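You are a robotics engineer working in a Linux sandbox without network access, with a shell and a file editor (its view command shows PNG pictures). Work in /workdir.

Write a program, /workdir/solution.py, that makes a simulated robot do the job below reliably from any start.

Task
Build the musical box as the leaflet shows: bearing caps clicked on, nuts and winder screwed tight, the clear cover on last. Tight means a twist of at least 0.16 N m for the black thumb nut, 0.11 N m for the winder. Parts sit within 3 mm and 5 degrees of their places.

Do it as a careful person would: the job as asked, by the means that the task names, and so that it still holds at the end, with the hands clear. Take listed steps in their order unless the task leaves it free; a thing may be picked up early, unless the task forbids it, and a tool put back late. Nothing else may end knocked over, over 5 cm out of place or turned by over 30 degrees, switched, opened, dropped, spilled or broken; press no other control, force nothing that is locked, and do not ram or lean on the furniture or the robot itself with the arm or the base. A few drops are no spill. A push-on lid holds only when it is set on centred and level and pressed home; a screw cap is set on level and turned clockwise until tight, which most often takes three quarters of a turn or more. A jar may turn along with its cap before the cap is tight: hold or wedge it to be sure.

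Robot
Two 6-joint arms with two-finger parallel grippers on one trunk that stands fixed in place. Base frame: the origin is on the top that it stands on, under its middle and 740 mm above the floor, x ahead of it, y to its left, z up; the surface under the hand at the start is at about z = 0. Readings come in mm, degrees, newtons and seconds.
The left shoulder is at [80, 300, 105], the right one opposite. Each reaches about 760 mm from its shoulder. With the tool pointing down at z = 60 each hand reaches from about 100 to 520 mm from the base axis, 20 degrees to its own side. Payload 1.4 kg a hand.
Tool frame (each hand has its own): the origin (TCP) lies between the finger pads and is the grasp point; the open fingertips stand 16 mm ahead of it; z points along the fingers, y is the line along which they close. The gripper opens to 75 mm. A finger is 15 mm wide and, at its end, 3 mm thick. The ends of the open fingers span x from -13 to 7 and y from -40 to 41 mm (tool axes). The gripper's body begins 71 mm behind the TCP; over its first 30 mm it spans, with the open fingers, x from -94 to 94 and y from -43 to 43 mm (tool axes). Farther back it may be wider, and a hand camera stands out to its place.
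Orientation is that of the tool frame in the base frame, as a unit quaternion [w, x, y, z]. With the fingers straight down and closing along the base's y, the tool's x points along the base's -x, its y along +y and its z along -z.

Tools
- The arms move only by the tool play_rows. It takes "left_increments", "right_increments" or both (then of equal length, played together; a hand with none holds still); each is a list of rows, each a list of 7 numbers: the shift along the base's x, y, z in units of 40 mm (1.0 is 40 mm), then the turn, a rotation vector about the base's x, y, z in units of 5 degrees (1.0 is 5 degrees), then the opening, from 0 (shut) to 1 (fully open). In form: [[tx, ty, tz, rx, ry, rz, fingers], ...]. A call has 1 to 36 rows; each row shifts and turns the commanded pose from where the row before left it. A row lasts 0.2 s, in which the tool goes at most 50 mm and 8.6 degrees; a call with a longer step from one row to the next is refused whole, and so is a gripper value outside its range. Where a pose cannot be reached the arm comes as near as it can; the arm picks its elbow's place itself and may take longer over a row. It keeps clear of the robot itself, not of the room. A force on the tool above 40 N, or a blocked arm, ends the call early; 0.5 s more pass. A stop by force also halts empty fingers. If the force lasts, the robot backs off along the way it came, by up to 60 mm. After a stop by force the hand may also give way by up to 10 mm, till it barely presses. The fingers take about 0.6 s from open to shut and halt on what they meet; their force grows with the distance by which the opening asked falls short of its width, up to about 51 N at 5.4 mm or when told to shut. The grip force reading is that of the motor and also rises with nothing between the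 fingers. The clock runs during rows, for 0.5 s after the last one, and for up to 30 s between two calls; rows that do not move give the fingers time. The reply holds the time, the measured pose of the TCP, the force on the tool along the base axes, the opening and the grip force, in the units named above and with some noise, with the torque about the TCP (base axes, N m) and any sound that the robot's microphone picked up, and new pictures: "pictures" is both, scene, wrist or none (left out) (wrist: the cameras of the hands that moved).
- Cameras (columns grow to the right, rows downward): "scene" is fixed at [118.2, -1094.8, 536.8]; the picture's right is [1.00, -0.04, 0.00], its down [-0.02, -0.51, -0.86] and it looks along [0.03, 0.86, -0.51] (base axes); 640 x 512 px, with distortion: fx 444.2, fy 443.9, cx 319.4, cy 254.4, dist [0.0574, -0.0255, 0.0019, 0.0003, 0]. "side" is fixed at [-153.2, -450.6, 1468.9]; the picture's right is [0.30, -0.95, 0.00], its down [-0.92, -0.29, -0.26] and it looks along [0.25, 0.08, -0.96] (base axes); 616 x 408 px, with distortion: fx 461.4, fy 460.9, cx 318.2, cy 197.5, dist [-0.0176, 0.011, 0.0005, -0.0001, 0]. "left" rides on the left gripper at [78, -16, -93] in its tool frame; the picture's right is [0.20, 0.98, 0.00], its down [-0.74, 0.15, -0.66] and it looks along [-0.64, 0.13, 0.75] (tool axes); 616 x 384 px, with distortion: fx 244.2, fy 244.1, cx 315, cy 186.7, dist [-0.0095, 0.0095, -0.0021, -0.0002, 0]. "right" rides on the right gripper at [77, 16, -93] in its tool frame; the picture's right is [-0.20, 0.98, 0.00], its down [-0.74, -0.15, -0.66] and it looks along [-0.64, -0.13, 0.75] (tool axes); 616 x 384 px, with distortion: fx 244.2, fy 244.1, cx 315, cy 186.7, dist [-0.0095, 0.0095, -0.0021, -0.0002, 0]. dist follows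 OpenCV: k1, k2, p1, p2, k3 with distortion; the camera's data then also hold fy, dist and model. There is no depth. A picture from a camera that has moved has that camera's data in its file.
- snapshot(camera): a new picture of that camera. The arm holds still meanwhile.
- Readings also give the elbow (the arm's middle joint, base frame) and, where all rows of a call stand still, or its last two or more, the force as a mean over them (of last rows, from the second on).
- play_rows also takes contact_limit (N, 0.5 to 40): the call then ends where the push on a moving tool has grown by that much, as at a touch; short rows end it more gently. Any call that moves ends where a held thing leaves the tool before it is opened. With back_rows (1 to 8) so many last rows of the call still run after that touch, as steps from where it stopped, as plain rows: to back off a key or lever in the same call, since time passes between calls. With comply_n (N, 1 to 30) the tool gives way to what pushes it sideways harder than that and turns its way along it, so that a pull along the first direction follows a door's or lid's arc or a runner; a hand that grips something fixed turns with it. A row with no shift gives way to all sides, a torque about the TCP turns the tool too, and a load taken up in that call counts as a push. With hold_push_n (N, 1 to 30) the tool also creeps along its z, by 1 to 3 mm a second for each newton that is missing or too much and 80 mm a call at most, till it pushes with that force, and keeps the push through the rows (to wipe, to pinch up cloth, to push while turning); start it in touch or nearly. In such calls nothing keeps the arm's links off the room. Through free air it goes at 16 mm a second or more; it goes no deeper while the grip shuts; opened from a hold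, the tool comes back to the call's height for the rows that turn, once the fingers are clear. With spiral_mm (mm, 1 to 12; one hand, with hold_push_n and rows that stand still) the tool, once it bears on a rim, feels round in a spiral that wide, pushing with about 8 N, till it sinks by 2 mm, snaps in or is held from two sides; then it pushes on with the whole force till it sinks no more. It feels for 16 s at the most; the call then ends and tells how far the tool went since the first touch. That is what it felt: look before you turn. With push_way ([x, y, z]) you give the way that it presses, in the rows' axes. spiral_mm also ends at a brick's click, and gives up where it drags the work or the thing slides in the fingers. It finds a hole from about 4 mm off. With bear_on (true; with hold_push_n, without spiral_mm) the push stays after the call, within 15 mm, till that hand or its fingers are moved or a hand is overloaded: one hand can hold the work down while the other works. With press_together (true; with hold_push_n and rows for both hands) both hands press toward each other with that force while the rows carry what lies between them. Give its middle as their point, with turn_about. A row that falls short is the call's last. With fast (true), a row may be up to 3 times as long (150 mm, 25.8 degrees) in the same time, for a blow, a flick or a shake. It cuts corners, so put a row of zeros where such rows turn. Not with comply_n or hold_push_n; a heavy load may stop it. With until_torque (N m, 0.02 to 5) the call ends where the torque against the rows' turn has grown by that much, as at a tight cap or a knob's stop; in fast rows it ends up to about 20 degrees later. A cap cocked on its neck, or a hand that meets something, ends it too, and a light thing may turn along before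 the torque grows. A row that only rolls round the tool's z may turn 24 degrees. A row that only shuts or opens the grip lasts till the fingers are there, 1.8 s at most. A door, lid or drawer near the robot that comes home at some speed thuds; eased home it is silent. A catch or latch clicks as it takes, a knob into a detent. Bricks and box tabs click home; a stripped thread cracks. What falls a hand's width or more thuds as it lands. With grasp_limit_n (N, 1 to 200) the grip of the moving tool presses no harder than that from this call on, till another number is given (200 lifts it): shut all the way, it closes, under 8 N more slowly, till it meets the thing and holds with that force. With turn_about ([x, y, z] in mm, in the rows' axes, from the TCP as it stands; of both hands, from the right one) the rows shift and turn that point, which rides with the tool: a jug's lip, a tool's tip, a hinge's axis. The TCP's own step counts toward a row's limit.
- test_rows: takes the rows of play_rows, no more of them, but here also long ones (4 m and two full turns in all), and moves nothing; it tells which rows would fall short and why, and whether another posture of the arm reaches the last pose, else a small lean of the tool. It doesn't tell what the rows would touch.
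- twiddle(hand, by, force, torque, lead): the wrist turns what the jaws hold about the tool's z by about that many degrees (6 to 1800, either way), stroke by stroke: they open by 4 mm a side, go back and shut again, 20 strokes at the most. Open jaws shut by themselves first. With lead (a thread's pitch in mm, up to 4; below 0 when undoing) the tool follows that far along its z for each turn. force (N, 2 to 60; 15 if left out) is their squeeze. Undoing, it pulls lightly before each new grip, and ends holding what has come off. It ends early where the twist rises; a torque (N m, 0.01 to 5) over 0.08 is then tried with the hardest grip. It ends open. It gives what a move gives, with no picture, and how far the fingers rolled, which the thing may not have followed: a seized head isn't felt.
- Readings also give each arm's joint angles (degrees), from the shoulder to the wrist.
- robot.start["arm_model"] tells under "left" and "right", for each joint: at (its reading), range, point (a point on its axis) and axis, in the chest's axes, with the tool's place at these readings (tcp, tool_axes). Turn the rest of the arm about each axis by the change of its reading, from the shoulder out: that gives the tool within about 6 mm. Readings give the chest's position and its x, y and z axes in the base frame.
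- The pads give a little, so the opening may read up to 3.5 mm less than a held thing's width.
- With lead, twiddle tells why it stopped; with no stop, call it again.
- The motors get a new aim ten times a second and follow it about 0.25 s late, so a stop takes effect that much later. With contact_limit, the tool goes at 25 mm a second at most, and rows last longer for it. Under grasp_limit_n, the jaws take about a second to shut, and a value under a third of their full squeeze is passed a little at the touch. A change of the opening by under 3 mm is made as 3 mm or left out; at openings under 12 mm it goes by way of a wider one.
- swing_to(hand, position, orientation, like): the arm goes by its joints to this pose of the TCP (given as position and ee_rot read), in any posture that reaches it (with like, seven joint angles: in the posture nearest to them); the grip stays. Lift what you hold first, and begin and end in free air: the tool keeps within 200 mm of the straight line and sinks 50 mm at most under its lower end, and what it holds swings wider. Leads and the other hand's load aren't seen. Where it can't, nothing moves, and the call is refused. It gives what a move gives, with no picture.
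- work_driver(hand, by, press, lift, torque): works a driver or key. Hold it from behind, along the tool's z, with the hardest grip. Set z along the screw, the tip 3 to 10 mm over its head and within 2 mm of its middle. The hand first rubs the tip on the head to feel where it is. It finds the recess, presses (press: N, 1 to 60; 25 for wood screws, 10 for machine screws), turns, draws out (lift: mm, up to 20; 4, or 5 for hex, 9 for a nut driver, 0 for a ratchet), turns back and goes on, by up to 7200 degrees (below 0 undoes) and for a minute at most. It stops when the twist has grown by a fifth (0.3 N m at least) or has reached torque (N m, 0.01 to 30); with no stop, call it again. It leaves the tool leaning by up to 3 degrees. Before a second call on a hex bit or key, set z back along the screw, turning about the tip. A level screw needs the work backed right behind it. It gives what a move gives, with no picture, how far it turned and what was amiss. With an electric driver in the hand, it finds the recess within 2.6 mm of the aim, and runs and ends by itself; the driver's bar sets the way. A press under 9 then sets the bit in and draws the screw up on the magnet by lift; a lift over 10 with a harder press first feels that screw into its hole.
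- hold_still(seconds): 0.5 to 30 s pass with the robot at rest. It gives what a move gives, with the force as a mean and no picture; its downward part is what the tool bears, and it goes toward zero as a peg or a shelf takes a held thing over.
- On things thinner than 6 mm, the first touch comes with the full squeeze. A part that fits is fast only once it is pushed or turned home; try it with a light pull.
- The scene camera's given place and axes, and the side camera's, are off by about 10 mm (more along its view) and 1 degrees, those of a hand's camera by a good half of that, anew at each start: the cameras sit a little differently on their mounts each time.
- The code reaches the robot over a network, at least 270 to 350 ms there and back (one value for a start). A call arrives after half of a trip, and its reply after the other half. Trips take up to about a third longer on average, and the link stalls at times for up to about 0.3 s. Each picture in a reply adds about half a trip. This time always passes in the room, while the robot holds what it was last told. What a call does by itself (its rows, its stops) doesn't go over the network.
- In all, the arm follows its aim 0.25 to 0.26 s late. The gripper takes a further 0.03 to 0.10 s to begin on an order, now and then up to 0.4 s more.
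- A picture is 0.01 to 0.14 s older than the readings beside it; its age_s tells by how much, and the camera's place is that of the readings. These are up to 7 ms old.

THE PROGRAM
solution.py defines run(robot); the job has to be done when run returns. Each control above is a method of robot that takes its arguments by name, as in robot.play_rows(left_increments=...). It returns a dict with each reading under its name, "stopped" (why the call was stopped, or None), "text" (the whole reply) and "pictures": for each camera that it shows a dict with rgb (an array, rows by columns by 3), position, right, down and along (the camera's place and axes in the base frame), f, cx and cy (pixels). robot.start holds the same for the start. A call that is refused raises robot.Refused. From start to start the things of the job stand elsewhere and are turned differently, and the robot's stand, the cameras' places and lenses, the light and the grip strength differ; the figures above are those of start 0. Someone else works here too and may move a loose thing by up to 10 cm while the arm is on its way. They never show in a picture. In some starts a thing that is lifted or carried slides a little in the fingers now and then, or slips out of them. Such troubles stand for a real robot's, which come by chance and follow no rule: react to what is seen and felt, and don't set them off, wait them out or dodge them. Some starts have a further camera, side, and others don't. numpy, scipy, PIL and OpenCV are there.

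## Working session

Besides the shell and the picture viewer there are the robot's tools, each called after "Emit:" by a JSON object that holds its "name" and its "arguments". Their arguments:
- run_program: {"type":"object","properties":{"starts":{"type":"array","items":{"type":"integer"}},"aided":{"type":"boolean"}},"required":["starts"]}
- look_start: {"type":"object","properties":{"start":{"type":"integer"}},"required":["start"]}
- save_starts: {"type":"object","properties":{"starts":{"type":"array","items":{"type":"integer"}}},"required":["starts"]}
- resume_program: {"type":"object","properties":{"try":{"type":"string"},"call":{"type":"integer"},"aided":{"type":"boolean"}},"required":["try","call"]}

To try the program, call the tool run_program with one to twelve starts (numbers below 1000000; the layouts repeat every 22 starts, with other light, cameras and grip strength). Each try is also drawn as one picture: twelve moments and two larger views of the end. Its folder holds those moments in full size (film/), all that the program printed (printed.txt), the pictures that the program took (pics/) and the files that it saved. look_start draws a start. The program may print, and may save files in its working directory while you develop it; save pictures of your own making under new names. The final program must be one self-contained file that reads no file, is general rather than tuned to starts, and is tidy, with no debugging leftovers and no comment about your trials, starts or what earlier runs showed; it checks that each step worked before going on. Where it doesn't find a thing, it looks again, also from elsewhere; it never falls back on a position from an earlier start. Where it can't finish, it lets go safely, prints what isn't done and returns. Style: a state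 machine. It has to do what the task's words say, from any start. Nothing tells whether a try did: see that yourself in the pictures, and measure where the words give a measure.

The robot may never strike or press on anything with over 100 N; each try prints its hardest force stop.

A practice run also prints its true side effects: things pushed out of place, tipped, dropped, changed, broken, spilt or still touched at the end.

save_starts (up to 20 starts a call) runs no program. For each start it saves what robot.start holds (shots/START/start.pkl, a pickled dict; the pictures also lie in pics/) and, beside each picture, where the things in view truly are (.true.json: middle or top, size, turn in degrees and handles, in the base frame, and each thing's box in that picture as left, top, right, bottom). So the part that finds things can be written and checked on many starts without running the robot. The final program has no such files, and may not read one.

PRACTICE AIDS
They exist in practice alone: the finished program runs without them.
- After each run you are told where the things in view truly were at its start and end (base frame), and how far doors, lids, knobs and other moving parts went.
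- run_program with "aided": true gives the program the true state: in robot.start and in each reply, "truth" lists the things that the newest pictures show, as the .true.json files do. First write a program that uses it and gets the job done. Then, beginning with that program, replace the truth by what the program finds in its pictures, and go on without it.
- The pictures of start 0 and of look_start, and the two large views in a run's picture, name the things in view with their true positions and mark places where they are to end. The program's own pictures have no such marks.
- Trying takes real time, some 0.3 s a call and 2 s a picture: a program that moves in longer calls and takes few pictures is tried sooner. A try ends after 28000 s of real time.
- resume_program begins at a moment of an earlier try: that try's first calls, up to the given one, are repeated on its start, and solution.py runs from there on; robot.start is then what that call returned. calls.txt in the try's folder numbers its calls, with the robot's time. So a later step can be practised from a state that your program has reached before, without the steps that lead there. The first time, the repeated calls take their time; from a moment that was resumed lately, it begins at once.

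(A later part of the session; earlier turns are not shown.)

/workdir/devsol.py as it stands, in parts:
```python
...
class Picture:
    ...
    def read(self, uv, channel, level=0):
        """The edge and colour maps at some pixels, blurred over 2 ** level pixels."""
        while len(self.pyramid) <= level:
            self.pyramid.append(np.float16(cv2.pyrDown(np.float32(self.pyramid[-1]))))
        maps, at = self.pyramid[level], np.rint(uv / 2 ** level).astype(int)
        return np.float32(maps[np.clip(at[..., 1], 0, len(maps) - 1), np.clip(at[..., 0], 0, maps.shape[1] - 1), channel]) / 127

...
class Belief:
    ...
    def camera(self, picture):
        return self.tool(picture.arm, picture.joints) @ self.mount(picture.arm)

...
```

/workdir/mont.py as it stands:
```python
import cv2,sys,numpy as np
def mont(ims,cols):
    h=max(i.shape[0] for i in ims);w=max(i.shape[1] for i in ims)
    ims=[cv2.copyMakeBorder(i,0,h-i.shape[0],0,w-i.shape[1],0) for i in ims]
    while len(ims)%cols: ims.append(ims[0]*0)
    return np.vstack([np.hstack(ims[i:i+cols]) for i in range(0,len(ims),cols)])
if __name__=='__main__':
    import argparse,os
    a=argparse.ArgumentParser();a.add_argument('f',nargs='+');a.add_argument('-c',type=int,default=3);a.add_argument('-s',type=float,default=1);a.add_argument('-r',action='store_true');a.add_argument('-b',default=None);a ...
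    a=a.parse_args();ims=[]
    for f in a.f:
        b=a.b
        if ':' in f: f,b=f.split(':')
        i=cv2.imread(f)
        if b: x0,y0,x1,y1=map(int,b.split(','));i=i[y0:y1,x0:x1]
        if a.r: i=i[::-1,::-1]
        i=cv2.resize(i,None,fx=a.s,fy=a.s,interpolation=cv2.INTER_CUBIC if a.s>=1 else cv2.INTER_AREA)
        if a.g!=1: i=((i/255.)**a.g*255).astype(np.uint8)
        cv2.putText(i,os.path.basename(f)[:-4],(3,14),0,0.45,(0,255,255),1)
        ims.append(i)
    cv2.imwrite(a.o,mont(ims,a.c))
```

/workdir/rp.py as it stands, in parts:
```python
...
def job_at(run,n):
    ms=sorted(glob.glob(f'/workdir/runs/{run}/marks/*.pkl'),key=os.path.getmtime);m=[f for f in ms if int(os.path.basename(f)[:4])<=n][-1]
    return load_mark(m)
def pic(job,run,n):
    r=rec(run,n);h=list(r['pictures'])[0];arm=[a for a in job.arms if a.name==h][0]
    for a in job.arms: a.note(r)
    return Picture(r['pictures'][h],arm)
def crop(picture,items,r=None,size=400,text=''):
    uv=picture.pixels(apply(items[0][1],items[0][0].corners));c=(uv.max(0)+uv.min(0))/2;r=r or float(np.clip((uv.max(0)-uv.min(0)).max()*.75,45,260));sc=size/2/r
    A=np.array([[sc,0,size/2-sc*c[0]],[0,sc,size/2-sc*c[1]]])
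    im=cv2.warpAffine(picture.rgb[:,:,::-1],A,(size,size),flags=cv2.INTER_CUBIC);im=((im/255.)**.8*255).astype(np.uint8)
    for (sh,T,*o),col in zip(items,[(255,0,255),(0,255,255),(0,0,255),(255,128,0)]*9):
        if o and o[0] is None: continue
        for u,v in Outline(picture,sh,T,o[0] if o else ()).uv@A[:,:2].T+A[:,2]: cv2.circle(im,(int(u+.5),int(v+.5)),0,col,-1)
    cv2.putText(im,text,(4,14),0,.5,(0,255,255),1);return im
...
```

```bash
cd /workdir && cat src/c_models.py
```

```text
# ---------------------------------------------------------------- the gripper

FINGER = {"a": (7.2, -0.5, 13.6), "b": (7.3, 2.5, 14.7), "c": (-4.4, 0.1, 14.9), "d": (-17.2, 0.1, 0.8), "e": (-47.6, 2.2, -32.8),
          "f": (6.7, 3.3, -55.0), "g": (7.3, 7.15, -12.4), "h": (7.1, 22.85, -49.8)}
FINGER_END = np.array([FINGER[k] for k in "abcdg"] + [(-4.4, 2.4, 14.9), (-17.2, 2.6, 0.8), (7.1, 0.6, -12.4), (-28, 0.9, -11.5),
                                                      (5.5, 0, 16.7), (5.5, 2.5, 16.7), (-3, 0, 16.7), (-3, 2.4, 16.7)])
FINGER_ROOT = np.array([FINGER[k] for k in "efgh"] + [(7.1, 0.6, -12.4), (-28, 0.9, -11.5), (-28, 3, -11.5), (-50, 14, -50),
                                                      (8, 25, -62), (8, 3, -62), (-70, 3, -62), (-70, 18, -62)])
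FINGER_SHAPES = {s: Shape([("", FINGER_END * (1, s, 1)), ("", FINGER_ROOT * (1, s, 1))], step=5) for s in (1, -1)}
PALM = Shape([("", np.vstack([box(-94, -60, -45, 45, -100, -47), box(-60, 17, -48, 48, -100, -61)]))], step=8)
CAMERA = Shape([("", prism([(17, -75), (17, -133), (76, -133), (101, -100), (93, -80)], -40, 40))], step=8)
PAD, FULL_GAP, FINGER_ROOM = np.array([1.0, 0.0, 10.0]), 75.0, 7.0


def fingertips(gap):
    return np.vstack([FINGER_END * (1, s, 1) + (0, s * gap / 2, 0) for s in (1, -1)])


def hand_at(T, gap):
    """The two fingers, the palm and the camera, each with its pose, when the tool is at T."""
    return [(FINGER_SHAPES[s], T @ shift(y=s * gap / 2)) for s in (1, -1)] + [(PALM, T), (CAMERA, T)]


def way_out(T):
    """The steepest direction in which open fingers at T can leave what lies between them."""
    return unit(Z - T[:3, 1] * T[2, 1])


class FingerLines:
    """The fingers' outlines as their camera sees them when they are wide open."""

    def __init__(self, gap):
        rows = []
        for s in (1, -1):
            for line in ("ab", "ac", "cd", "de", "bg", "gh"):
                a, b = (np.array(FINGER[k]) * (1, s, 1) + (0, s * gap / 2, 0) for k in line)
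                length = np.linalg.norm(b - a)
                outward = (1, 0, 1) if line == "ab" else (0, s if line[0] in "bg" else -s, 0)
                count = max(3, int(length / 1.2))
                rows += [np.r_[a + (b - a) * (i + 0.8) / (count + 0.6), (b - a) / length, outward] for i in range(count)]
        rows = np.array(rows)
        self.points, self.tangents, self.normals = rows[:, :3], rows[:, 3:6], (rows[:, 6:], rows[:, 6:])
        self.weights, self.owner, self.colours = np.ones(len(rows)), np.zeros(len(rows), int), np.array([""])
        self.centre, self.radius = np.zeros(3), -10.0

    def edges_from(self, eye):
        return np.arange(len(self.points)), np.ones(len(self.points), bool)


# ---------------------------------------------------------------- the kit

def pin(radius, z0, z1, place, point):
    return "", lathe([(radius, z0), (radius, z1 - 1.5 * point), (radius - point, z1)], *place)


def axle(radius, x0, x1):
    return rod(radius, x0, x1)[:, [2, 0, 1]]


PLATE_TOP, BLOCK_TOP, STUD_TOP, ARBOR_TOP, POST_TOP, SLOT = 33.9, 52.3, 73.0, 65.1, 64.0, 55.3
STUDS, POSTS = [(-36.25, 27.12), (-36.25, -37.27)], [(22.2, 61.93), (22.2, -68.09)]
ARBOR, BRAKE_PIN, WHEEL_PIN = (-24.25, 90.5), (-22.16, -92.75), (21.26, -92.8)

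BASE = Shape([("walnut", slab(75, 130, 2.4, 21.6)),
              ("brass", np.vstack([slab(61.5, 117, 21.6, 29.5), slab(58.5, 114, 21.6, PLATE_TOP)])),
              ("", box(-48.4, -22.3, -55.2, 45.1, PLATE_TOP, BLOCK_TOP)),
              *[pin(2.5, BLOCK_TOP, STUD_TOP, stud, 1.2) for stud in STUDS], pin(3, PLATE_TOP, ARBOR_TOP, ARBOR, 1.2),
              ("", rod(5.1, PLATE_TOP, 35.9, *BRAKE_PIN)), pin(1.5, 35.9, 63.4, BRAKE_PIN, 0.8), pin(1.5, PLATE_TOP, 55.2, WHEEL_PIN, 0.8),
              *[("", box(x - 8.6, x + 8.6, y - 4, y + 4, PLATE_TOP, SLOT)) for x, y in POSTS],
              *[("", prism([(x + s * u, z) for u, z in ((3.5, SLOT), (8.6, SLOT), (8.6, POST_TOP), (6.85, POST_TOP), (3.5, 60.4))], y - 4, y + 4))
                for x, y in POSTS for s in (1, -1)]])
CYLINDER = Shape([("brass", axle(13.9, -53.9, 49.4)), ("black", axle(17.1, 52.6, 58.7)), ("", axle(4.2, -60, -53.9)),
                  ("steel", axle(2.55, -69.8, -60)), ("steel", axle(2.55, 49.4, 69.8))])
CAP = Shape([("steel", slab(13.5, 5, 12.1, 17.7)), ("steel", box(9.4, 13.5, -5, 5, 0, 12.1)), ("steel", box(-13.5, -9.4, -5, 5, 0, 12.1)),
             ("steel", rod(2.85, 17.7, 21.2))], step=1)
COMB = Shape([("steel", box(-26.8, -3.4, -50, 50, 0, 6)), ("steel", box(-3.4, 27.5, -49.4, 49.4, 4.4, 5.9))],
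             [(-15, y, 6, 3.0) for y in (32.1, -32.1)])
BAR = Shape([("copper", slab(8.7, 46, 0, 4))], [(0, y, 4, 3.15) for y in (32.1, -32.1)])
NUT = Shape([("black", rod(6, 0, 4.2)), ("black", rod(11.7, 4.2, 12.8))], [(0, 0, 12.8, 2.6)], step=1)
BARREL = Shape([("", rod(20.7, 0, 3)), ("blue", rod(18.25, 3, 20.7))], [(0, 0, 20.7, 3.35)])
WING = [(0, 15), (7.8, 15), (15.3, 18.9), (15.8, 25.1), (13, 28.8), (9, 28.7), (0, 25.9)]
WINDER = Shape([("steel", rod(5.8, 0, 15))] + [("steel", prism([(s * x, z) for x, z in WING], -1.5, 1.5)) for s in (1, -1)], step=1)
BRAKE = Shape([("brass", rod(7.5, 0, 2.7)), ("brass", rod(4.5, 2.7, 24)), ("red", slab(15.8, 1.15, 11.3, 23.8))], [(0, 0, 24, 1.6)], step=1)
WHEEL = Shape([("white", rod(16.3, 0, 3.2)), ("white", rod(5.8, 3.2, 18))], [(0, 0, 18, 2.0)], step=1)
COVER = Shape([*[("wire", box(61.7 * s, 65.3 * s, -120, 120, z, z + 2)) for s in (1, -1) for z in (0, 77.5)],
               *[("wire", box(-65.3, 65.3, 116.4 * s, 120 * s, z, z + 2)) for s in (1, -1) for z in (0, 77.5)],
               *[("wire", box(62 * s, 65.3 * s, 116.7 * t, 120 * t, 0, 79.5)) for s in (1, -1) for t in (1, -1)],
               ("", rod(7.5, 79.5, 88.6)), ("white", rod(11.3, 88.6, 99))], step=3, glass=slab(65, 120, 0, 79.5))
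COMB_REST = Shape([("pine", slab(50.3, 45, 0, 3)), *[("pine", box(-50.3, 50.3, 14 * s, 22 * s, 3, 14)) for s in (1, -1)]], step=3)
CYLINDER_REST = Shape([("pine", slab(50.5, 22.6, 0, 3)),
                       *[("pine", box(35.7 * s, 45 * s, 12.6 * t, 20.5 * t, 3, 12.5)) for s in (1, -1) for t in (1, -1)]], step=3)
LEAFLET, LEAFLET_WALL = (Shape([("steel", prism([(0, 0), (4, 0), (160, 263), (156, 265)], -half, half))], step=8,
                               glass=prism([(0, 0), (193, 0), (156, 265)], -half, half)) for half in (210, 520))


def pinch(yaw, pitch, floor, x=0.0, y=0.0):
    """The tool with its pads over (x, y) and the lowest corner of its fingers at the height floor."""
    R = facing(yaw, pitch)
    return pose(R, (x - R[0] @ PAD, y - R[1] @ PAD, floor - (FINGER_END @ R[2]).min()))


class Grip:
    """A way to hold a part: the tool in the part's frame; fitting tells if the part may be set in its place like this.

    width is what the fingers close on, span what they have to pass on their way down."""

    def __init__(self, tool, width, cost=0.0, fitting=True, span=None):
        self.tool, self.width, self.cost, self.fitting, self.span = tool, width, cost, fitting, span or width

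    @property
    def opening(self):
        return min(FULL_GAP, self.span + 2 * FINGER_ROOM)


class Kind:
    """A kind of part. twins are the turns that leave it looking the same, rests the ways in which it may be put on the table,
    each with the leans about its x at which it may be let go, and falls the other ways in which it may come to lie.

    grips suit its rests; pinches (middle, direction, width) are all the places where two fingers can hold it;
    presses are poses in which the fingertips bear on it."""

    def __init__(self, shape, twins, rests, falls, grips, pinches, presses=()):
        self.shape, self.twins, self.rests, self.grips, self.pinches, self.presses = shape, np.array(twins), rests, grips, pinches, presses
        self.lies = [rest for rest, _ in rests] + [raised(T, -lowest(T, shape.corners)[2]) for T in falls]
        for grip in grips:
            near = apply(inv(grip.tool), shape.probes)
            near = near[(np.abs(near[:, 0]) < 12) & (near[:, 2] < 28)]
            grip.span = max(grip.width, 2 * np.abs(near[:, 1]).max()) if shape is not COVER else grip.width


def upright_grips(width, floor, yaws, pitches, fitting, place=(0, 0), cost=0.0):
    return [Grip(pinch(yaw, pitch, floor, *place), width, cost + abs(pitch) / 15, abs(pitch) <= fitting) for yaw in yaws for pitch in pitches]


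def lying_cap_grips():
    """Across the whole cap, or else along one of its legs."""
    across = [Grip(inv(CAP_LYING) @ pinch(yaw, pitch, 1.5, 0, 1), 27, abs(pitch) / 20, False)
              for yaw in (90, -90) for pitch in (0, 15, 28, 44, -15, -28)]
    return across + [Grip(inv(CAP_LYING) @ turn(2, yaw) @ pinch(0, pitch, 1.5, -12.5 if pitch > 0 else 12.5, 1.65 * side), 17.7, 8, False)
                     for yaw, side in ((0, 1), (180, -1)) for pitch in (0, 20, 30, 40, -15, -28)]


def all_round(height, width):
    return [((0, 0, height), about(2, yaw)[:, 1], width) for yaw in range(0, 180, 15)]


ROUND, HALF, OVER = [turn(2, a) for a in range(0, 360, 15)], [turn(2, 0), turn(2, 180)], turn(0, 180)
STANDING, LEANS = [(np.eye(4), [0])], (0, 10, 20, 30, 40, -12, -25)
CAP_LYING = shift(z=5) @ turn(0, 90) @ shift(z=-10.5)
WINDER_LYING = shift(z=5.8) @ turn(0, 106) @ shift(z=-14.5)
KINDS = {
    "cylinder": Kind(CYLINDER, [turn(0, a) for a in range(0, 360, 10)], [(shift(z=15.2) @ turn(1, -1.7), [0])], [],
                     upright_grips(28, -10, (0, 180), (0, 10, 20, -12), 20), [((x, 0, 0), Y, 28) for x in (0, -30, 28)]),
    "cap": Kind(CAP, HALF, [(np.eye(4), [0, -8, 8, -16, 16]), (CAP_LYING, [0])], [turn(1, 90), turn(1, 162)],
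                upright_grips(27, 7, (90,), (0, 15), 15, (0, 2.5)) + upright_grips(27, 5, (90,), (28, -15), 0) + lying_cap_grips(),
                [((0, 0, 10), X, 27), ((0, 0, 15), Y, 10), ((11.5, 0, 9), Y, 10), ((12.5, 0, 8.85), Z, 17.7), ((11.45, 0, 2), X, 4.1)],
                upright_grips(0, 17.7, (90,), (0, 10, 20), 0, (0, 3.5))),
    "comb": Kind(COMB, [np.eye(4)], STANDING, [OVER], upright_grips(54.3, 0.4, (90, -90), (0, 8, -8, 18), 8, (0.35, 0)),
                 [((0.35, y, 4.5), X, 54.3) for y in (0, 32, -32)] + [((-19, y, 3), Z, 6) for y in (0, 44, -44)],
                 upright_grips(0, 6, (0, 20, -20, 180), (0, 10, 20), 0, (-17, 0))),
    "bar": Kind(BAR, HALF, STANDING, [turn(1, 90)],
                upright_grips(17.4, -1.8, (90,), (0, 8, -8, 18), 8) + upright_grips(17.4, 0.3, (90,), (0, 8, -8), 8, cost=1),
                [((0, y, 2), X, 17.4) for y in (0, 20, 36)] + [((0, y, 2), Z, 4) for y in (0, 22, 41)],
                upright_grips(0, 4, (0, 20, -20), (0, 10, 20), 0)),
    "nut": Kind(NUT, ROUND, STANDING, [turn(0, 90), OVER], upright_grips(22.5, 3.5, (0,), LEANS, 12),
                [((0, 0, 8.5), Y, 22.5), ((0, 0, 6.4), Z, 12.8)]),
    "barrel": Kind(BARREL, ROUND, STANDING, [turn(0, 98), OVER], upright_grips(36, 7, (0,), LEANS, 12),
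                   [((0, 0, 13), Y, 36), ((0, 0, 1.5), Y, 41.4), ((8, 0, 10.35), Z, 20.7)]),
    "winder": Kind(WINDER, HALF, STANDING, [WINDER_LYING], upright_grips(31.6, 13, (90,), (0, 15, -15), 15),
                   all_round(7, 11.6) + [((0, 0, 22), X, 31.6)]),
    "brake": Kind(BRAKE, HALF, STANDING, [turn(0, 97), OVER], upright_grips(9, 9, (0,), LEANS, 12),
                  all_round(1.35, 15) + [((0, 0, 13), Y, 9), ((0, 0, 17.5), X, 31.6), ((0, 0, 12), Z, 24)]),
    "wheel": Kind(WHEEL, ROUND, STANDING, [turn(0, 125), OVER], upright_grips(11.6, 5.5, (0,), LEANS, 12),
                  [((0, 0, 12), Y, 11.6), ((0, 0, 1.6), Y, 32.6), ((0, 0, 9), Z, 18)]),
    "cover": Kind(COVER, HALF, STANDING, [], upright_grips(22, 85, range(0, 180, 15), (0, 10, 20, 30), 30), all_round(93, 22)),
}


class Thread:
    """How a part is screwed on: the pitch, the turn after which it feels the same to the fingers, and the twist to reach."""

    def __init__(self, pitch, period, torque):
        self.pitch, self.period, self.torque = pitch, period, torque


class Step:
    """A step of the leaflet. seat is the part's place on the base; from the height entry on, the base guides it;
    drop is how far above its seat the hand may have to leave it, over the height at which it is brought there.

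    axis is the one that the part may turn about in its seat; beside is how far along y from the seat it goes in best."""

    def __init__(self, name, seat, entry, drop=0.0, over=None, axis=None, beside=0.0, clicks=False, thread=None):
        self.name, self.seat, self.entry, self.drop, self.clicks, self.thread = name, seat, entry, drop, clicks, thread
        self.over, self.axis, self.beside = over or entry + 15, axis, beside
        self.seats = [seat @ turn(2, yaw) for yaw in range(0, 180 if name == "winder" else 1, 10)]

    def misfit(self, T):
        """How far a pose on the base is beside the seat, above it, and turned from it."""
        off = inv(self.seat) @ T
        angle = (min(apart(twin, off)[1] for twin in KINDS[self.name].twins) if self.axis is None
                 else angle_between(off[:3, :3] @ self.axis, self.axis))
        return np.array([np.linalg.norm(off[:2, 3]), abs(off[2, 3]), angle])


STEPS = [Step("cylinder", flat(22.2, -4.0, 57.9, 90), 10, over=28, axis=X, beside=1.3),
         *[Step("cap", shift(*post, 51.9), 12.1, 3, beside=beside, clicks=True) for post, beside in zip(POSTS, (0.5, 0))],
         Step("comb", shift(-21.5, -5.07, BLOCK_TOP), 20.7, 16),
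         Step("bar", shift(-36.25, -5.07, 58.3), 14.7, 3),
         *[Step("nut", shift(*stud, 62.3), 10.7, 5.7, axis=Z, thread=Thread(0.8, 45, 0.24)) for stud in STUDS],
         Step("barrel", shift(*ARBOR, PLATE_TOP), 31.2, axis=Z),
         Step("winder", shift(*ARBOR, 55), 10.1, 5, axis=Z, thread=Thread(1.0, 180, 0.17)),
         Step("brake", flat(*BRAKE_PIN, 35.9, 90), 27.5, axis=Z),
         Step("wheel", shift(*WHEEL_PIN, PLATE_TOP), 21.3, axis=Z),
         Step("cover", shift(z=21.6), 12.3, over=80)]
```

```bash
cd /workdir && cat > t1.py <<'E'
exec(open('rp.py').read())
run='021_start34'
ims=[]
job=job_at(run,163)
B=job.belief;comb=job.part
for n in (155,160,161,162,163,164):
    p=pic(job,run,n);T=inv(B.camera(p))@B.base.T@STEPS[3].seat
    ims.append(crop(p,[(COMB,T,None)],size=420,text=str(n)))
cv2.imwrite('v/a.png',np.vstack([np.hstack(ims[:3]),np.hstack(ims[3:])]))
E
python t1.py; grep -h -A32 "== INSERT comb" runs/01[5-8]*/log.txt runs/021_start32/log.txt | grep -E "INSERT comb|off|spira|JUDGE|insp" | awk '/INSERT/{print ""} {printf "%s | ", substr($0,1,75)}' | cut -c1-900 | sed 's/  */ /g'
```

```text
== INSERT comb [call 28, setbacks 0, cpu 76, rss 252] | off [ 1.03 2.49 37.2 ] tilt 0.6 | off [-0.18 -0.62 25.06] tilt 0.3 | off [ 0.07 0.37 24.13] tilt 0.1 | off [-0.19 -0.62 15.65] tilt 0.1 | off [-0.6 -0.58 8.74] tilt 0.2 | insp comb sup 0.69 share 0.93 surp 1.1 [0.95 1. 0. ] [ 0.01 -0.59 2 | insp comb sup 0.71 share 0.75 surp 1.2 [0.95 1. 0. ] [ 0.29 -0.56 1 | 
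== INSERT comb [call 129, setbacks 0, cpu 98, rss 280] | off [ 0.29 0.19 35.84] tilt 0.5 | off [-0.83 0.07 26.62] tilt 0.1 | off [-0.11 0.21 23.01] tilt 0.1 | off [-0.28 0.65 20.29] tilt 0.3 | #134 t362 l n2 [0. 0. 0. 0. 0. 0.] hold_=6.0 spira=3 push_=[0, 0, -1] -> p | off [ 0.97 -0.15 8.6 ] tilt 0.8 | insp comb sup 0.69 share 0.92 surp 1.3 [0.83 1. 0. ] [-0.58 0.61 1 | 
== INSERT comb [call 137, setbacks 0, cpu 90, rss 249] | off [-1.94 -1.84 35.72] tilt 0.4 | off [ 2.98 0.05 26.6 ] tilt 0.2 | off [ 0.11 0.65 23.37] tilt 0.3 | off [-0.11 1.07 23.83] tilt 0.3 | off [ 0.39 0.52 23.21] tilt 0.2 | off [-0.12 -0.09 20.21] tilt 0.2 | #144 t375 r n2 [0. 0. 0. 0. 0. 0.] hold_=6.0 spira=3 push_=[0, 0, -1] -> p | off [-1.9 0.44 18.5 ] tilt 0.3 | off [-1.93 0.16 18.98] tilt 0.6 | #146 t394 r n2 [0. 0. 0. 0. 0. 0.] hold_=6.0 spira=3 push_=[0, 0, -1] -> p | off [-1.34 -0.08 18.61] tilt 1.2 | 
== INSERT comb [call 147, setbacks 1, cpu 91, rss 249] | off [-0.34 -0.2 36.26] tilt 0.3 | off [ 1.32 -0.85 24.45] tilt 0.2 | off [ 0.22 0.58 24.39] tilt 0.1 | off [ 0.42 0.55 24.28] tilt 0.0 | off [ 0.42 0.55 24.28] tilt 0.0 | off [-0.7 -0.88 20.05] tilt 0.2 | #154 t423 r n2 [0. 0. 0. 0. 0. 0.] hold_=6.0 spira=3 push_=[0, 0, -1] -> p | off [-3.42 -0.2 19.48] tilt 1.7 | 
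== INSERT comb [call 171, setbacks 2, cpu 98, rss 249] | off [-0.5 2.44 34.89] tilt 0.3 | off [ 0.34 -1.75 27.69] tilt 0.1 | off [ 0.28 0. 23.14] tilt 0.2 | off [ 0.89 0.23 17.15] tilt 0.3 | off [ 0.4 0.14 13.27] tilt 0.2 | insp comb sup 0.55 share 0.92 surp 1.1 [0.98 0.97 0. ] [-0.07 -0.1 1 | 
== INSERT comb [call 216, setbacks 0, cpu 109, rss 258] | off [ 0.33 0.47 37.84] tilt 0.4 | off [-0.12 -0.15 25.2 ] tilt 0.1 | off [ 0.4 -0.13 20.92] tilt 0.1 | #220 t554 l n2 [0. 0. 0. 0. 0. 0.] hold_=6.0 spira=3 push_=[0, 0, -1] -> p | off [ 0.17 1.11 21.31] tilt 0.6 | 
== INSERT comb [call 221, setbacks 1, cpu 111, rss 258] | off [ 0.42 0.16 36.62] tilt 0.3 | off [-0.6 -0.78 25.44] tilt 0.1 | off [ 0.35 -0.06 23.96] tilt 0.2 | off [ 0.28 0.45 21.07] tilt 0.3 | #226 t580 l n2 [0. 0. 0. 0. 0. 0.] hold_=6.0 spira=3 push_=[0, 0, -1] -> p | off [-0.62 -1.39 20.99] tilt 1.0 | 
== INSERT comb [call 246, setbacks 2, cpu 115, rss 258] | off [-1.14 0.51 37.42] tilt 0.1 | off [ 0.36 -0.98 25.2 ] tilt 0.4 | off [ 0.17 1.44 23.37] tilt 0.7 | off [ 0.26 -0.33 24. ] tilt 0.2 | off [ 0.77 -1.41 16.03] tilt 0.3 | insp comb sup 0.77 share 0.92 surp 2.4 [0.97 1. 0. ] [-0.17 -1.53 1 | 
== INSERT comb [call 119, setbacks 0, cpu 87, rss 249] | off [-1.33 -0.31 34.52] tilt 0.3 | off [ 0.46 -1.08 26.84] tilt 0.4 | off [-0.57 0.61 23.2 ] tilt 0.4 | off [ 0.44 0.33 23.54] tilt 0.2 | off [ 1.01 0.61 16.47] tilt 0.1 | off [ 0.06 0.09 13.37] tilt 0.1 | insp comb sup 0.68 share 0.95 surp 1.6 [0.94 1. 0. ] [-0.15 1.07 1 | 
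== INSERT comb [call 156, setbacks 0, cpu 93, rss 271] | off [-0.04 0.69 36.09] tilt 0.2 | off [ 0.64 -1.11 25.87] tilt 0.2 | off [ 0.2 -0.02 23.1 ] tilt 0.5 | off [ 0.43 -0.47 15.61] tilt 0.5 | insp comb sup 0.71 share 0.92 surp 1.0 [0.96 0.99 0. ] [-0.53 0.17 2 | 
== INSERT comb [call 298, setbacks 1, cpu 189, rss 252] | off [ 0.09 -2.43 36.89] tilt 0.1 | off [-1.89 0.77 25.64] tilt 0.4 | off [ 0.98 -0.05 23.35] tilt 0.3 | off [ 0.78 0.15 23.06] tilt 0.3 | off [-0.76 0.19 23.48] tilt 0.2 | off [ 0.34 -0.24 16.59] tilt 0.3 | off [ 0.53 -0.44 14.2 ] tilt 0.3 | insp comb sup 0.65 share 0.95 surp 5.1 [0.95 1. 0. ] [ 0.01 -0.66 6 | insp comb sup 0.68 share 0.76 surp 2.4 [0.52 1. 0. ] [ 0.61 -0.56 8 | 
== INSERT comb [call 187, setbacks 0, cpu 127, rss 406] | off [ 3.26 1.97 37.15] tilt 0.8 | off [-0.5 -0.07 34.25] tilt 0.3 | off [-0.58 -0.76 26.14] tilt 0.1 | off [-0.05 -0.54 23.44] tilt 0.1 | off [-0.36 0.32 23.79] tilt 0.3 | off [-0.93 0.59 15.65] tilt 0.2 | off [-1.48 0.37 14.05] tilt 0.1 | insp [-0.62 0.3 3.74 0.23 14.88 -0.24] [(0.71, np.float64(0.84), 0. | insp [ 0.23 -0.53 6.36 -1.84 9.4 -1.46] [(0.62, np.float64(0.83), 0. | insp [-0.79 -0.15 4.93 0.13 15.07 0.16] [(0.71, np.float64(0.85), 0. | 
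== INSERT comb [call 148, setbacks 0, cpu 99, rss 282] | off [ 0.79 0.41 37.1 ] tilt 0.3 | off [-0.62 -0.47 26.33] tilt 0.4 | off [-0.08 -0.9 23.61] tilt 0.0 | off [ 0.88 -0.33 23.11] tilt 0.0 | off [ 0.39 -0.22 23.71] tilt 0.0 | off [-1.19 0.13 20.22] tilt 0.0 | #155 t378 l n2 [0. 0. 0. 0. 0. 0.] hold_=6.0 spira=4 push_=[0, 0, -1] -> p | off [0.78 1.62 8.37] tilt 0.9 | insp [-0.43 0.81 0.78 -0.16 -0.09 -0.06] [(0.65, np.float64(0.86), 0. | JUDGE NEXT_STEP [-0.43 0.81 0.78] misfit [0.91 0.78 0.19] | 
== INSERT comb [call 135, setbacks 0, cpu 95, rss 267] | off [ 0.75 0.46 35.04] tilt 0.2 | off [ 0.64 -0.35 34.17] tilt 0.1 | off [-1.68 -1.04 26.8 ] tilt 0.3 | off [ 0.49 0.83 24.96] tilt 0.3 | off [ 0.16 -0.39 23.43] tilt 0.2 | off [-0.03 0.76 17.53] tilt 0.3 | off [-0.06 0.32 13.66] tilt 0.3 | insp [ 0.1 0.11 -0. 0.55 -0.66 0.72] [(0.76, np.float64(0.86), 0. | JUDGE NEXT_STEP [ 0.1 0.11 -0. ] misfit [0.15 0. 1.12] | 
```

View /workdir/v/a.png

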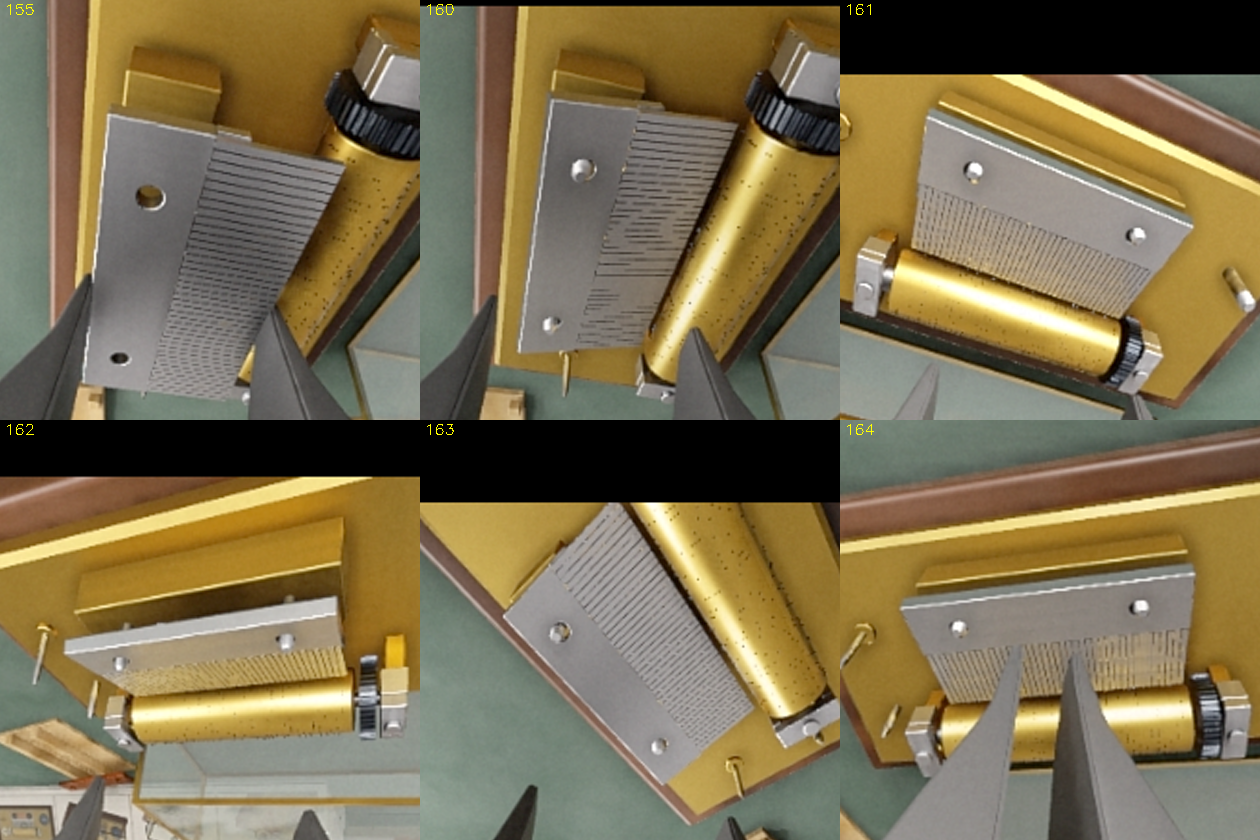

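```bash
cd /workdir && grep -E "^==|JUDGE|SETBACK|insp|leg " runs/021_start32/log.txt | cut -c1-170 | grep -v -E "LOCATE|NEXT_STEP .*\[call|== PLAN" | head -130
```

```text
== SURVEY cylinder  [call 0, setbacks 0, cpu 1, rss 132]
== CALIBRATE cylinder  [call 14, setbacks 0, cpu 48, rss 267]
   leg GRASP right 1 last part at [  80.95 -111.85   19.67] cpu 0.1
== GRASP cylinder  [call 24, setbacks 0, cpu 52, rss 267]
   leg INSERT right * last part at [  81.25 -112.29   50.28] cpu 0.0
== INSERT cylinder  [call 35, setbacks 0, cpu 55, rss 267]
== VERIFY cylinder  [call 44, setbacks 0, cpu 56, rss 267]
    insp [-0.63 -1.92  3.43  0.31  4.09  2.42] [(0.45, np.float64(0.56), 0.8)]
    insp [-0.15 -0.28 -0.42  1.64 -0.33  0.07] [(0.67, np.float64(0.49), 0.82), (0.72, np.float64(0.65), 0.78)]
    JUDGE NEXT_STEP [ 0.41 -0.15 -0.3 ] misfit [0.44 0.3  0.34]
   leg GRASP right 15 [ 92. 128.   0.] part at [150.63 -65.26   4.85] cpu 1.0
== GRASP cap  [call 48, setbacks 0, cpu 59, rss 267]
   leg SET_DOWN right * [ 92. 128.   0.] part at [152.24 -65.39  34.39] cpu 1.0
== SET_DOWN cap  [call 56, setbacks 0, cpu 61, rss 267]
   leg GRASP left 0 last part at [ 92.16 127.09   0.04] cpu 0.1
== GRASP cap  [call 64, setbacks 0, cpu 63, rss 267]
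   leg INSERT left * last part at [ 92.66 125.68  29.1 ] cpu 0.0
== INSERT cap  [call 70, setbacks 0, cpu 65, rss 267]
== VERIFY cap  [call 83, setbacks 0, cpu 67, rss 267]
    insp [ 0.04 -0.47  0.84 -0.18 -0.87 -1.85] [(0.73, np.float64(0.39), 0.77)]
    JUDGE NEXT_STEP [ 0.04 -0.47  0.84] misfit [0.48 0.84 2.05]
   leg GRASP right 15 [ 92. 128.   0.] part at [ 294.09 -286.99    4.99] cpu 1.7
== GRASP cap  [call 85, setbacks 0, cpu 69, rss 267]
   leg SET_DOWN right * [ 92. 128.   0.] part at [ 292.29 -286.49   33.59] cpu 1.6
== SET_DOWN cap  [call 94, setbacks 0, cpu 72, rss 267]
!! SETBACK it is not where it was @ watch < set_down < set_down
== RECOVER cap  [call 99, setbacks 1, cpu 76, rss 267]
== SEARCH cap  [call 100, setbacks 1, cpu 76, rss 267]
   leg GRASP left 0 last part at [ 89.13 131.17   0.  ] cpu 0.1
== GRASP cap  [call 109, setbacks 1, cpu 89, rss 267]
   leg INSERT left * last part at [ 88.8  129.4   29.35] cpu 0.0
== INSERT cap  [call 116, setbacks 1, cpu 91, rss 267]
== VERIFY cap  [call 129, setbacks 1, cpu 93, rss 267]
    insp [ 0.11 -0.12  0.44  0.3   0.37 -0.44] [(0.66, np.float64(0.62), 0.7)]
    JUDGE NEXT_STEP [-0.11  0.12  0.44] misfit [0.16 0.44 0.65]
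   leg GRASP right 1 last part at [ 368.42 -150.92   12.93] cpu 0.0
== GRASP comb  [call 129, setbacks 0, cpu 93, rss 267]
   leg INSERT right * last part at [ 368.97 -151.81   40.34] cpu 0.0
== INSERT comb  [call 135, setbacks 0, cpu 95, rss 267]
== VERIFY comb  [call 144, setbacks 0, cpu 97, rss 267]
    insp [ 0.1   0.11 -0.    0.55 -0.66  0.72] [(0.76, np.float64(0.86), 0.97)]
    JUDGE NEXT_STEP [ 0.1   0.11 -0.  ] misfit [0.15 0.   1.12]
   leg GRASP right 5 last part at [ 431.34 -151.25   12.73] cpu 0.0
== GRASP bar  [call 144, setbacks 0, cpu 97, rss 267]
   leg INSERT right * last part at [ 432.06 -150.14   39.7 ] cpu 0.0
== INSERT bar  [call 149, setbacks 0, cpu 99, rss 267]
== VERIFY bar  [call 159, setbacks 0, cpu 100, rss 267]
    insp [ 0.15 -0.56  0.17  1.94 -0.45  0.16] [(0.82, np.float64(0.62), 0.93)]
    JUDGE NEXT_STEP [ 0.15 -0.56  0.17] misfit [0.57 0.17 2.  ]
   leg GRASP right 5 last part at [431.83 -68.35  -0.01] cpu 0.0
== GRASP nut  [call 159, setbacks 0, cpu 101, rss 267]
   leg INSERT right * last part at [433.41 -69.29  28.3 ] cpu 0.0
== INSERT nut  [call 167, setbacks 0, cpu 102, rss 267]
== SCREW nut  [call 176, setbacks 0, cpu 103, rss 267]
== VERIFY nut  [call 202, setbacks 0, cpu 105, rss 267]
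    insp [ 0.03 -0.15  0.21 -1.17  0.56  0.94] [(0.69, np.float64(0.68), 0.84)]
    insp [-0.11 -0.11  0.48 -0.63  0.19  0.63] [(0.7, np.float64(0.68), 0.84), (0.73, np.float64(0.68), 0.91)]
    insp [ 0.04 -0.1   0.33 -0.23 -0.43  0.77] [(0.7, np.float64(0.68), 0.84), (0.73, np.float64(0.68), 0.91), (0.82, np.float64(0.68), 0.37)]
    insp [-0.03 -0.02  0.18  0.16 -0.21  0.44] [(0.7, np.float64(0.68), 0.84), (0.73, np.float64(0.68), 0.91), (0.81, np.float64(0.68), 0.37), (0.64, np.float64(0.71), 0.
    JUDGE NEXT_STEP [-0.01 -0.03  2.01] misfit [0.03 2.01 0.26]
   leg GRASP right 1 last part at [ 361.01 -371.37   -0.03] cpu 0.0
== GRASP nut  [call 205, setbacks 0, cpu 108, rss 267]
   leg INSERT right * last part at [ 360.71 -373.36   29.72] cpu 0.0
== INSERT nut  [call 214, setbacks 0, cpu 109, rss 267]
== SCREW nut  [call 224, setbacks 0, cpu 111, rss 267]
== VERIFY nut  [call 248, setbacks 0, cpu 113, rss 267]
    insp [-0.04 -0.05  0.26  0.43  0.06  0.58] [(0.71, np.float64(0.68), 0.88)]
    insp [ 0.17  0.02 -0.21  0.37 -0.44  0.7 ] [(0.72, np.float64(0.68), 0.9), (0.74, np.float64(0.68), 0.81)]
    JUDGE NEXT_STEP [0.15 0.09 1.59] misfit [0.17 1.59 0.57]
   leg GRASP left 5 last part at [ 240.03 -198.93    0.06] cpu 0.0
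== GRASP barrel  [call 249, setbacks 0, cpu 114, rss 267]
   leg INSERT left * last part at [ 238.88 -198.69   29.97] cpu 0.0
== INSERT barrel  [call 254, setbacks 0, cpu 115, rss 267]
== VERIFY barrel  [call 264, setbacks 0, cpu 117, rss 267]
    insp [ 0.13 -0.62 -0.58  0.22  0.04 -0.1 ] [(0.77, np.float64(0.83), 0.78)]
    JUDGE NEXT_STEP [ 0.63 -0.03 -0.58] misfit [0.63 0.58 0.22]
   leg GRASP right *  part at [ 250.87 -262.85    9.84] cpu 1.4
== GRASP winder  [call 278, setbacks 0, cpu 119, rss 305]
!! SETBACK it slipped out of the fingers @ play < probe < glide < lift < take < grasp
== RECOVER winder  [call 286, setbacks 1, cpu 120, rss 305]
== SEARCH winder  [call 287, setbacks 1, cpu 120, rss 305]
   leg GRASP right *  part at [ 258.38 -249.22    9.73] cpu 1.9
== GRASP winder  [call 308, setbacks 1, cpu 129, rss 310]
   leg HAND_OVER left 0  part at [ 257.96 -249.5    40.06] cpu 0.6
== HAND_OVER winder  [call 314, setbacks 1, cpu 131, rss 310]
   leg INSERT left * last part at [336.79 -96.78 130.2 ] cpu 0.0
== INSERT winder  [call 328, setbacks 1, cpu 133, rss 310]
== SCREW winder  [call 335, setbacks 1, cpu 134, rss 310]
== VERIFY winder  [call 362, setbacks 1, cpu 135, rss 310]
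    insp [ 0.34  0.51 -0.74  0.63 -0.3  -2.01] [(0.65, np.float64(0.85), 0.81)]
    JUDGE NEXT_STEP [-0.09 -0.61 -0.1 ] misfit [0.62 0.1  0.69]
   leg GRASP right 1 last part at [222.83 -85.39   0.01] cpu 0.0
== GRASP brake  [call 362, setbacks 0, cpu 136, rss 310]
   leg INSERT right * last part at [222.03 -84.5   29.87] cpu 0.0
== INSERT brake  [call 368, setbacks 0, cpu 138, rss 310]
== VERIFY brake  [call 375, setbacks 0, cpu 139, rss 310]
    insp [ 0.03  0.07  1.12 -0.56  0.02 -0.08] [(0.64, np.float64(0.79), 0.86)]
    JUDGE NEXT_STEP [-0.07  0.03  1.12] misfit [0.07 1.12 0.56]
   leg GRASP right 0 last part at [ 391.51 -316.15   -0.02] cpu 0.0
== GRASP wheel  [call 375, setbacks 0, cpu 140, rss 310]
!! SETBACK it is not where it was @ watch < take < grasp
== RECOVER wheel  [call 376, setbacks 1, cpu 141, rss 310]
   leg GRASP right 0 last part at [ 447.82 -321.48   -0.02] cpu 0.1
== GRASP wheel  [call 377, setbacks 1, cpu 141, rss 310]
   leg INSERT right * last part at [ 448.01 -320.37   28.74] cpu 0.1
== INSERT wheel  [call 384, setbacks 1, cpu 142, rss 310]
== VERIFY wheel  [call 395, setbacks 1, cpu 144, rss 310]
    insp [-0.    0.53 -0.4   0.28  0.97  0.5 ] [(0.74, np.float64(0.56), 0.63)]
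    JUDGE NEXT_STEP [ 0.46  0.27 -0.4 ] misfit [0.53 0.4  1.01]
   leg GRASP left 38 last part at [432.25  90.88  -0.28] cpu 0.0
== GRASP cover  [call 395, setbacks 0, cpu 144, rss 310]
   leg INSERT left * last part at [429.33  96.37  44.49] cpu 0.0
== INSERT cover  [call 401, setbacks 0, cpu 146, rss 310]
== VERIFY cover  [call 408, setbacks 0, cpu 147, rss 310]
    insp [ 0.07 -0.36 -0.16 -0.06  0.11  0.31] [(0.7, np.float64(0.44), 0.73)]
    JUDGE NEXT_STEP [-0.07  0.36 -0.16] misfit [0.37 0.16 0.33]
== FINISH   [call 408, setbacks 0, cpu 148, rss 310]
```

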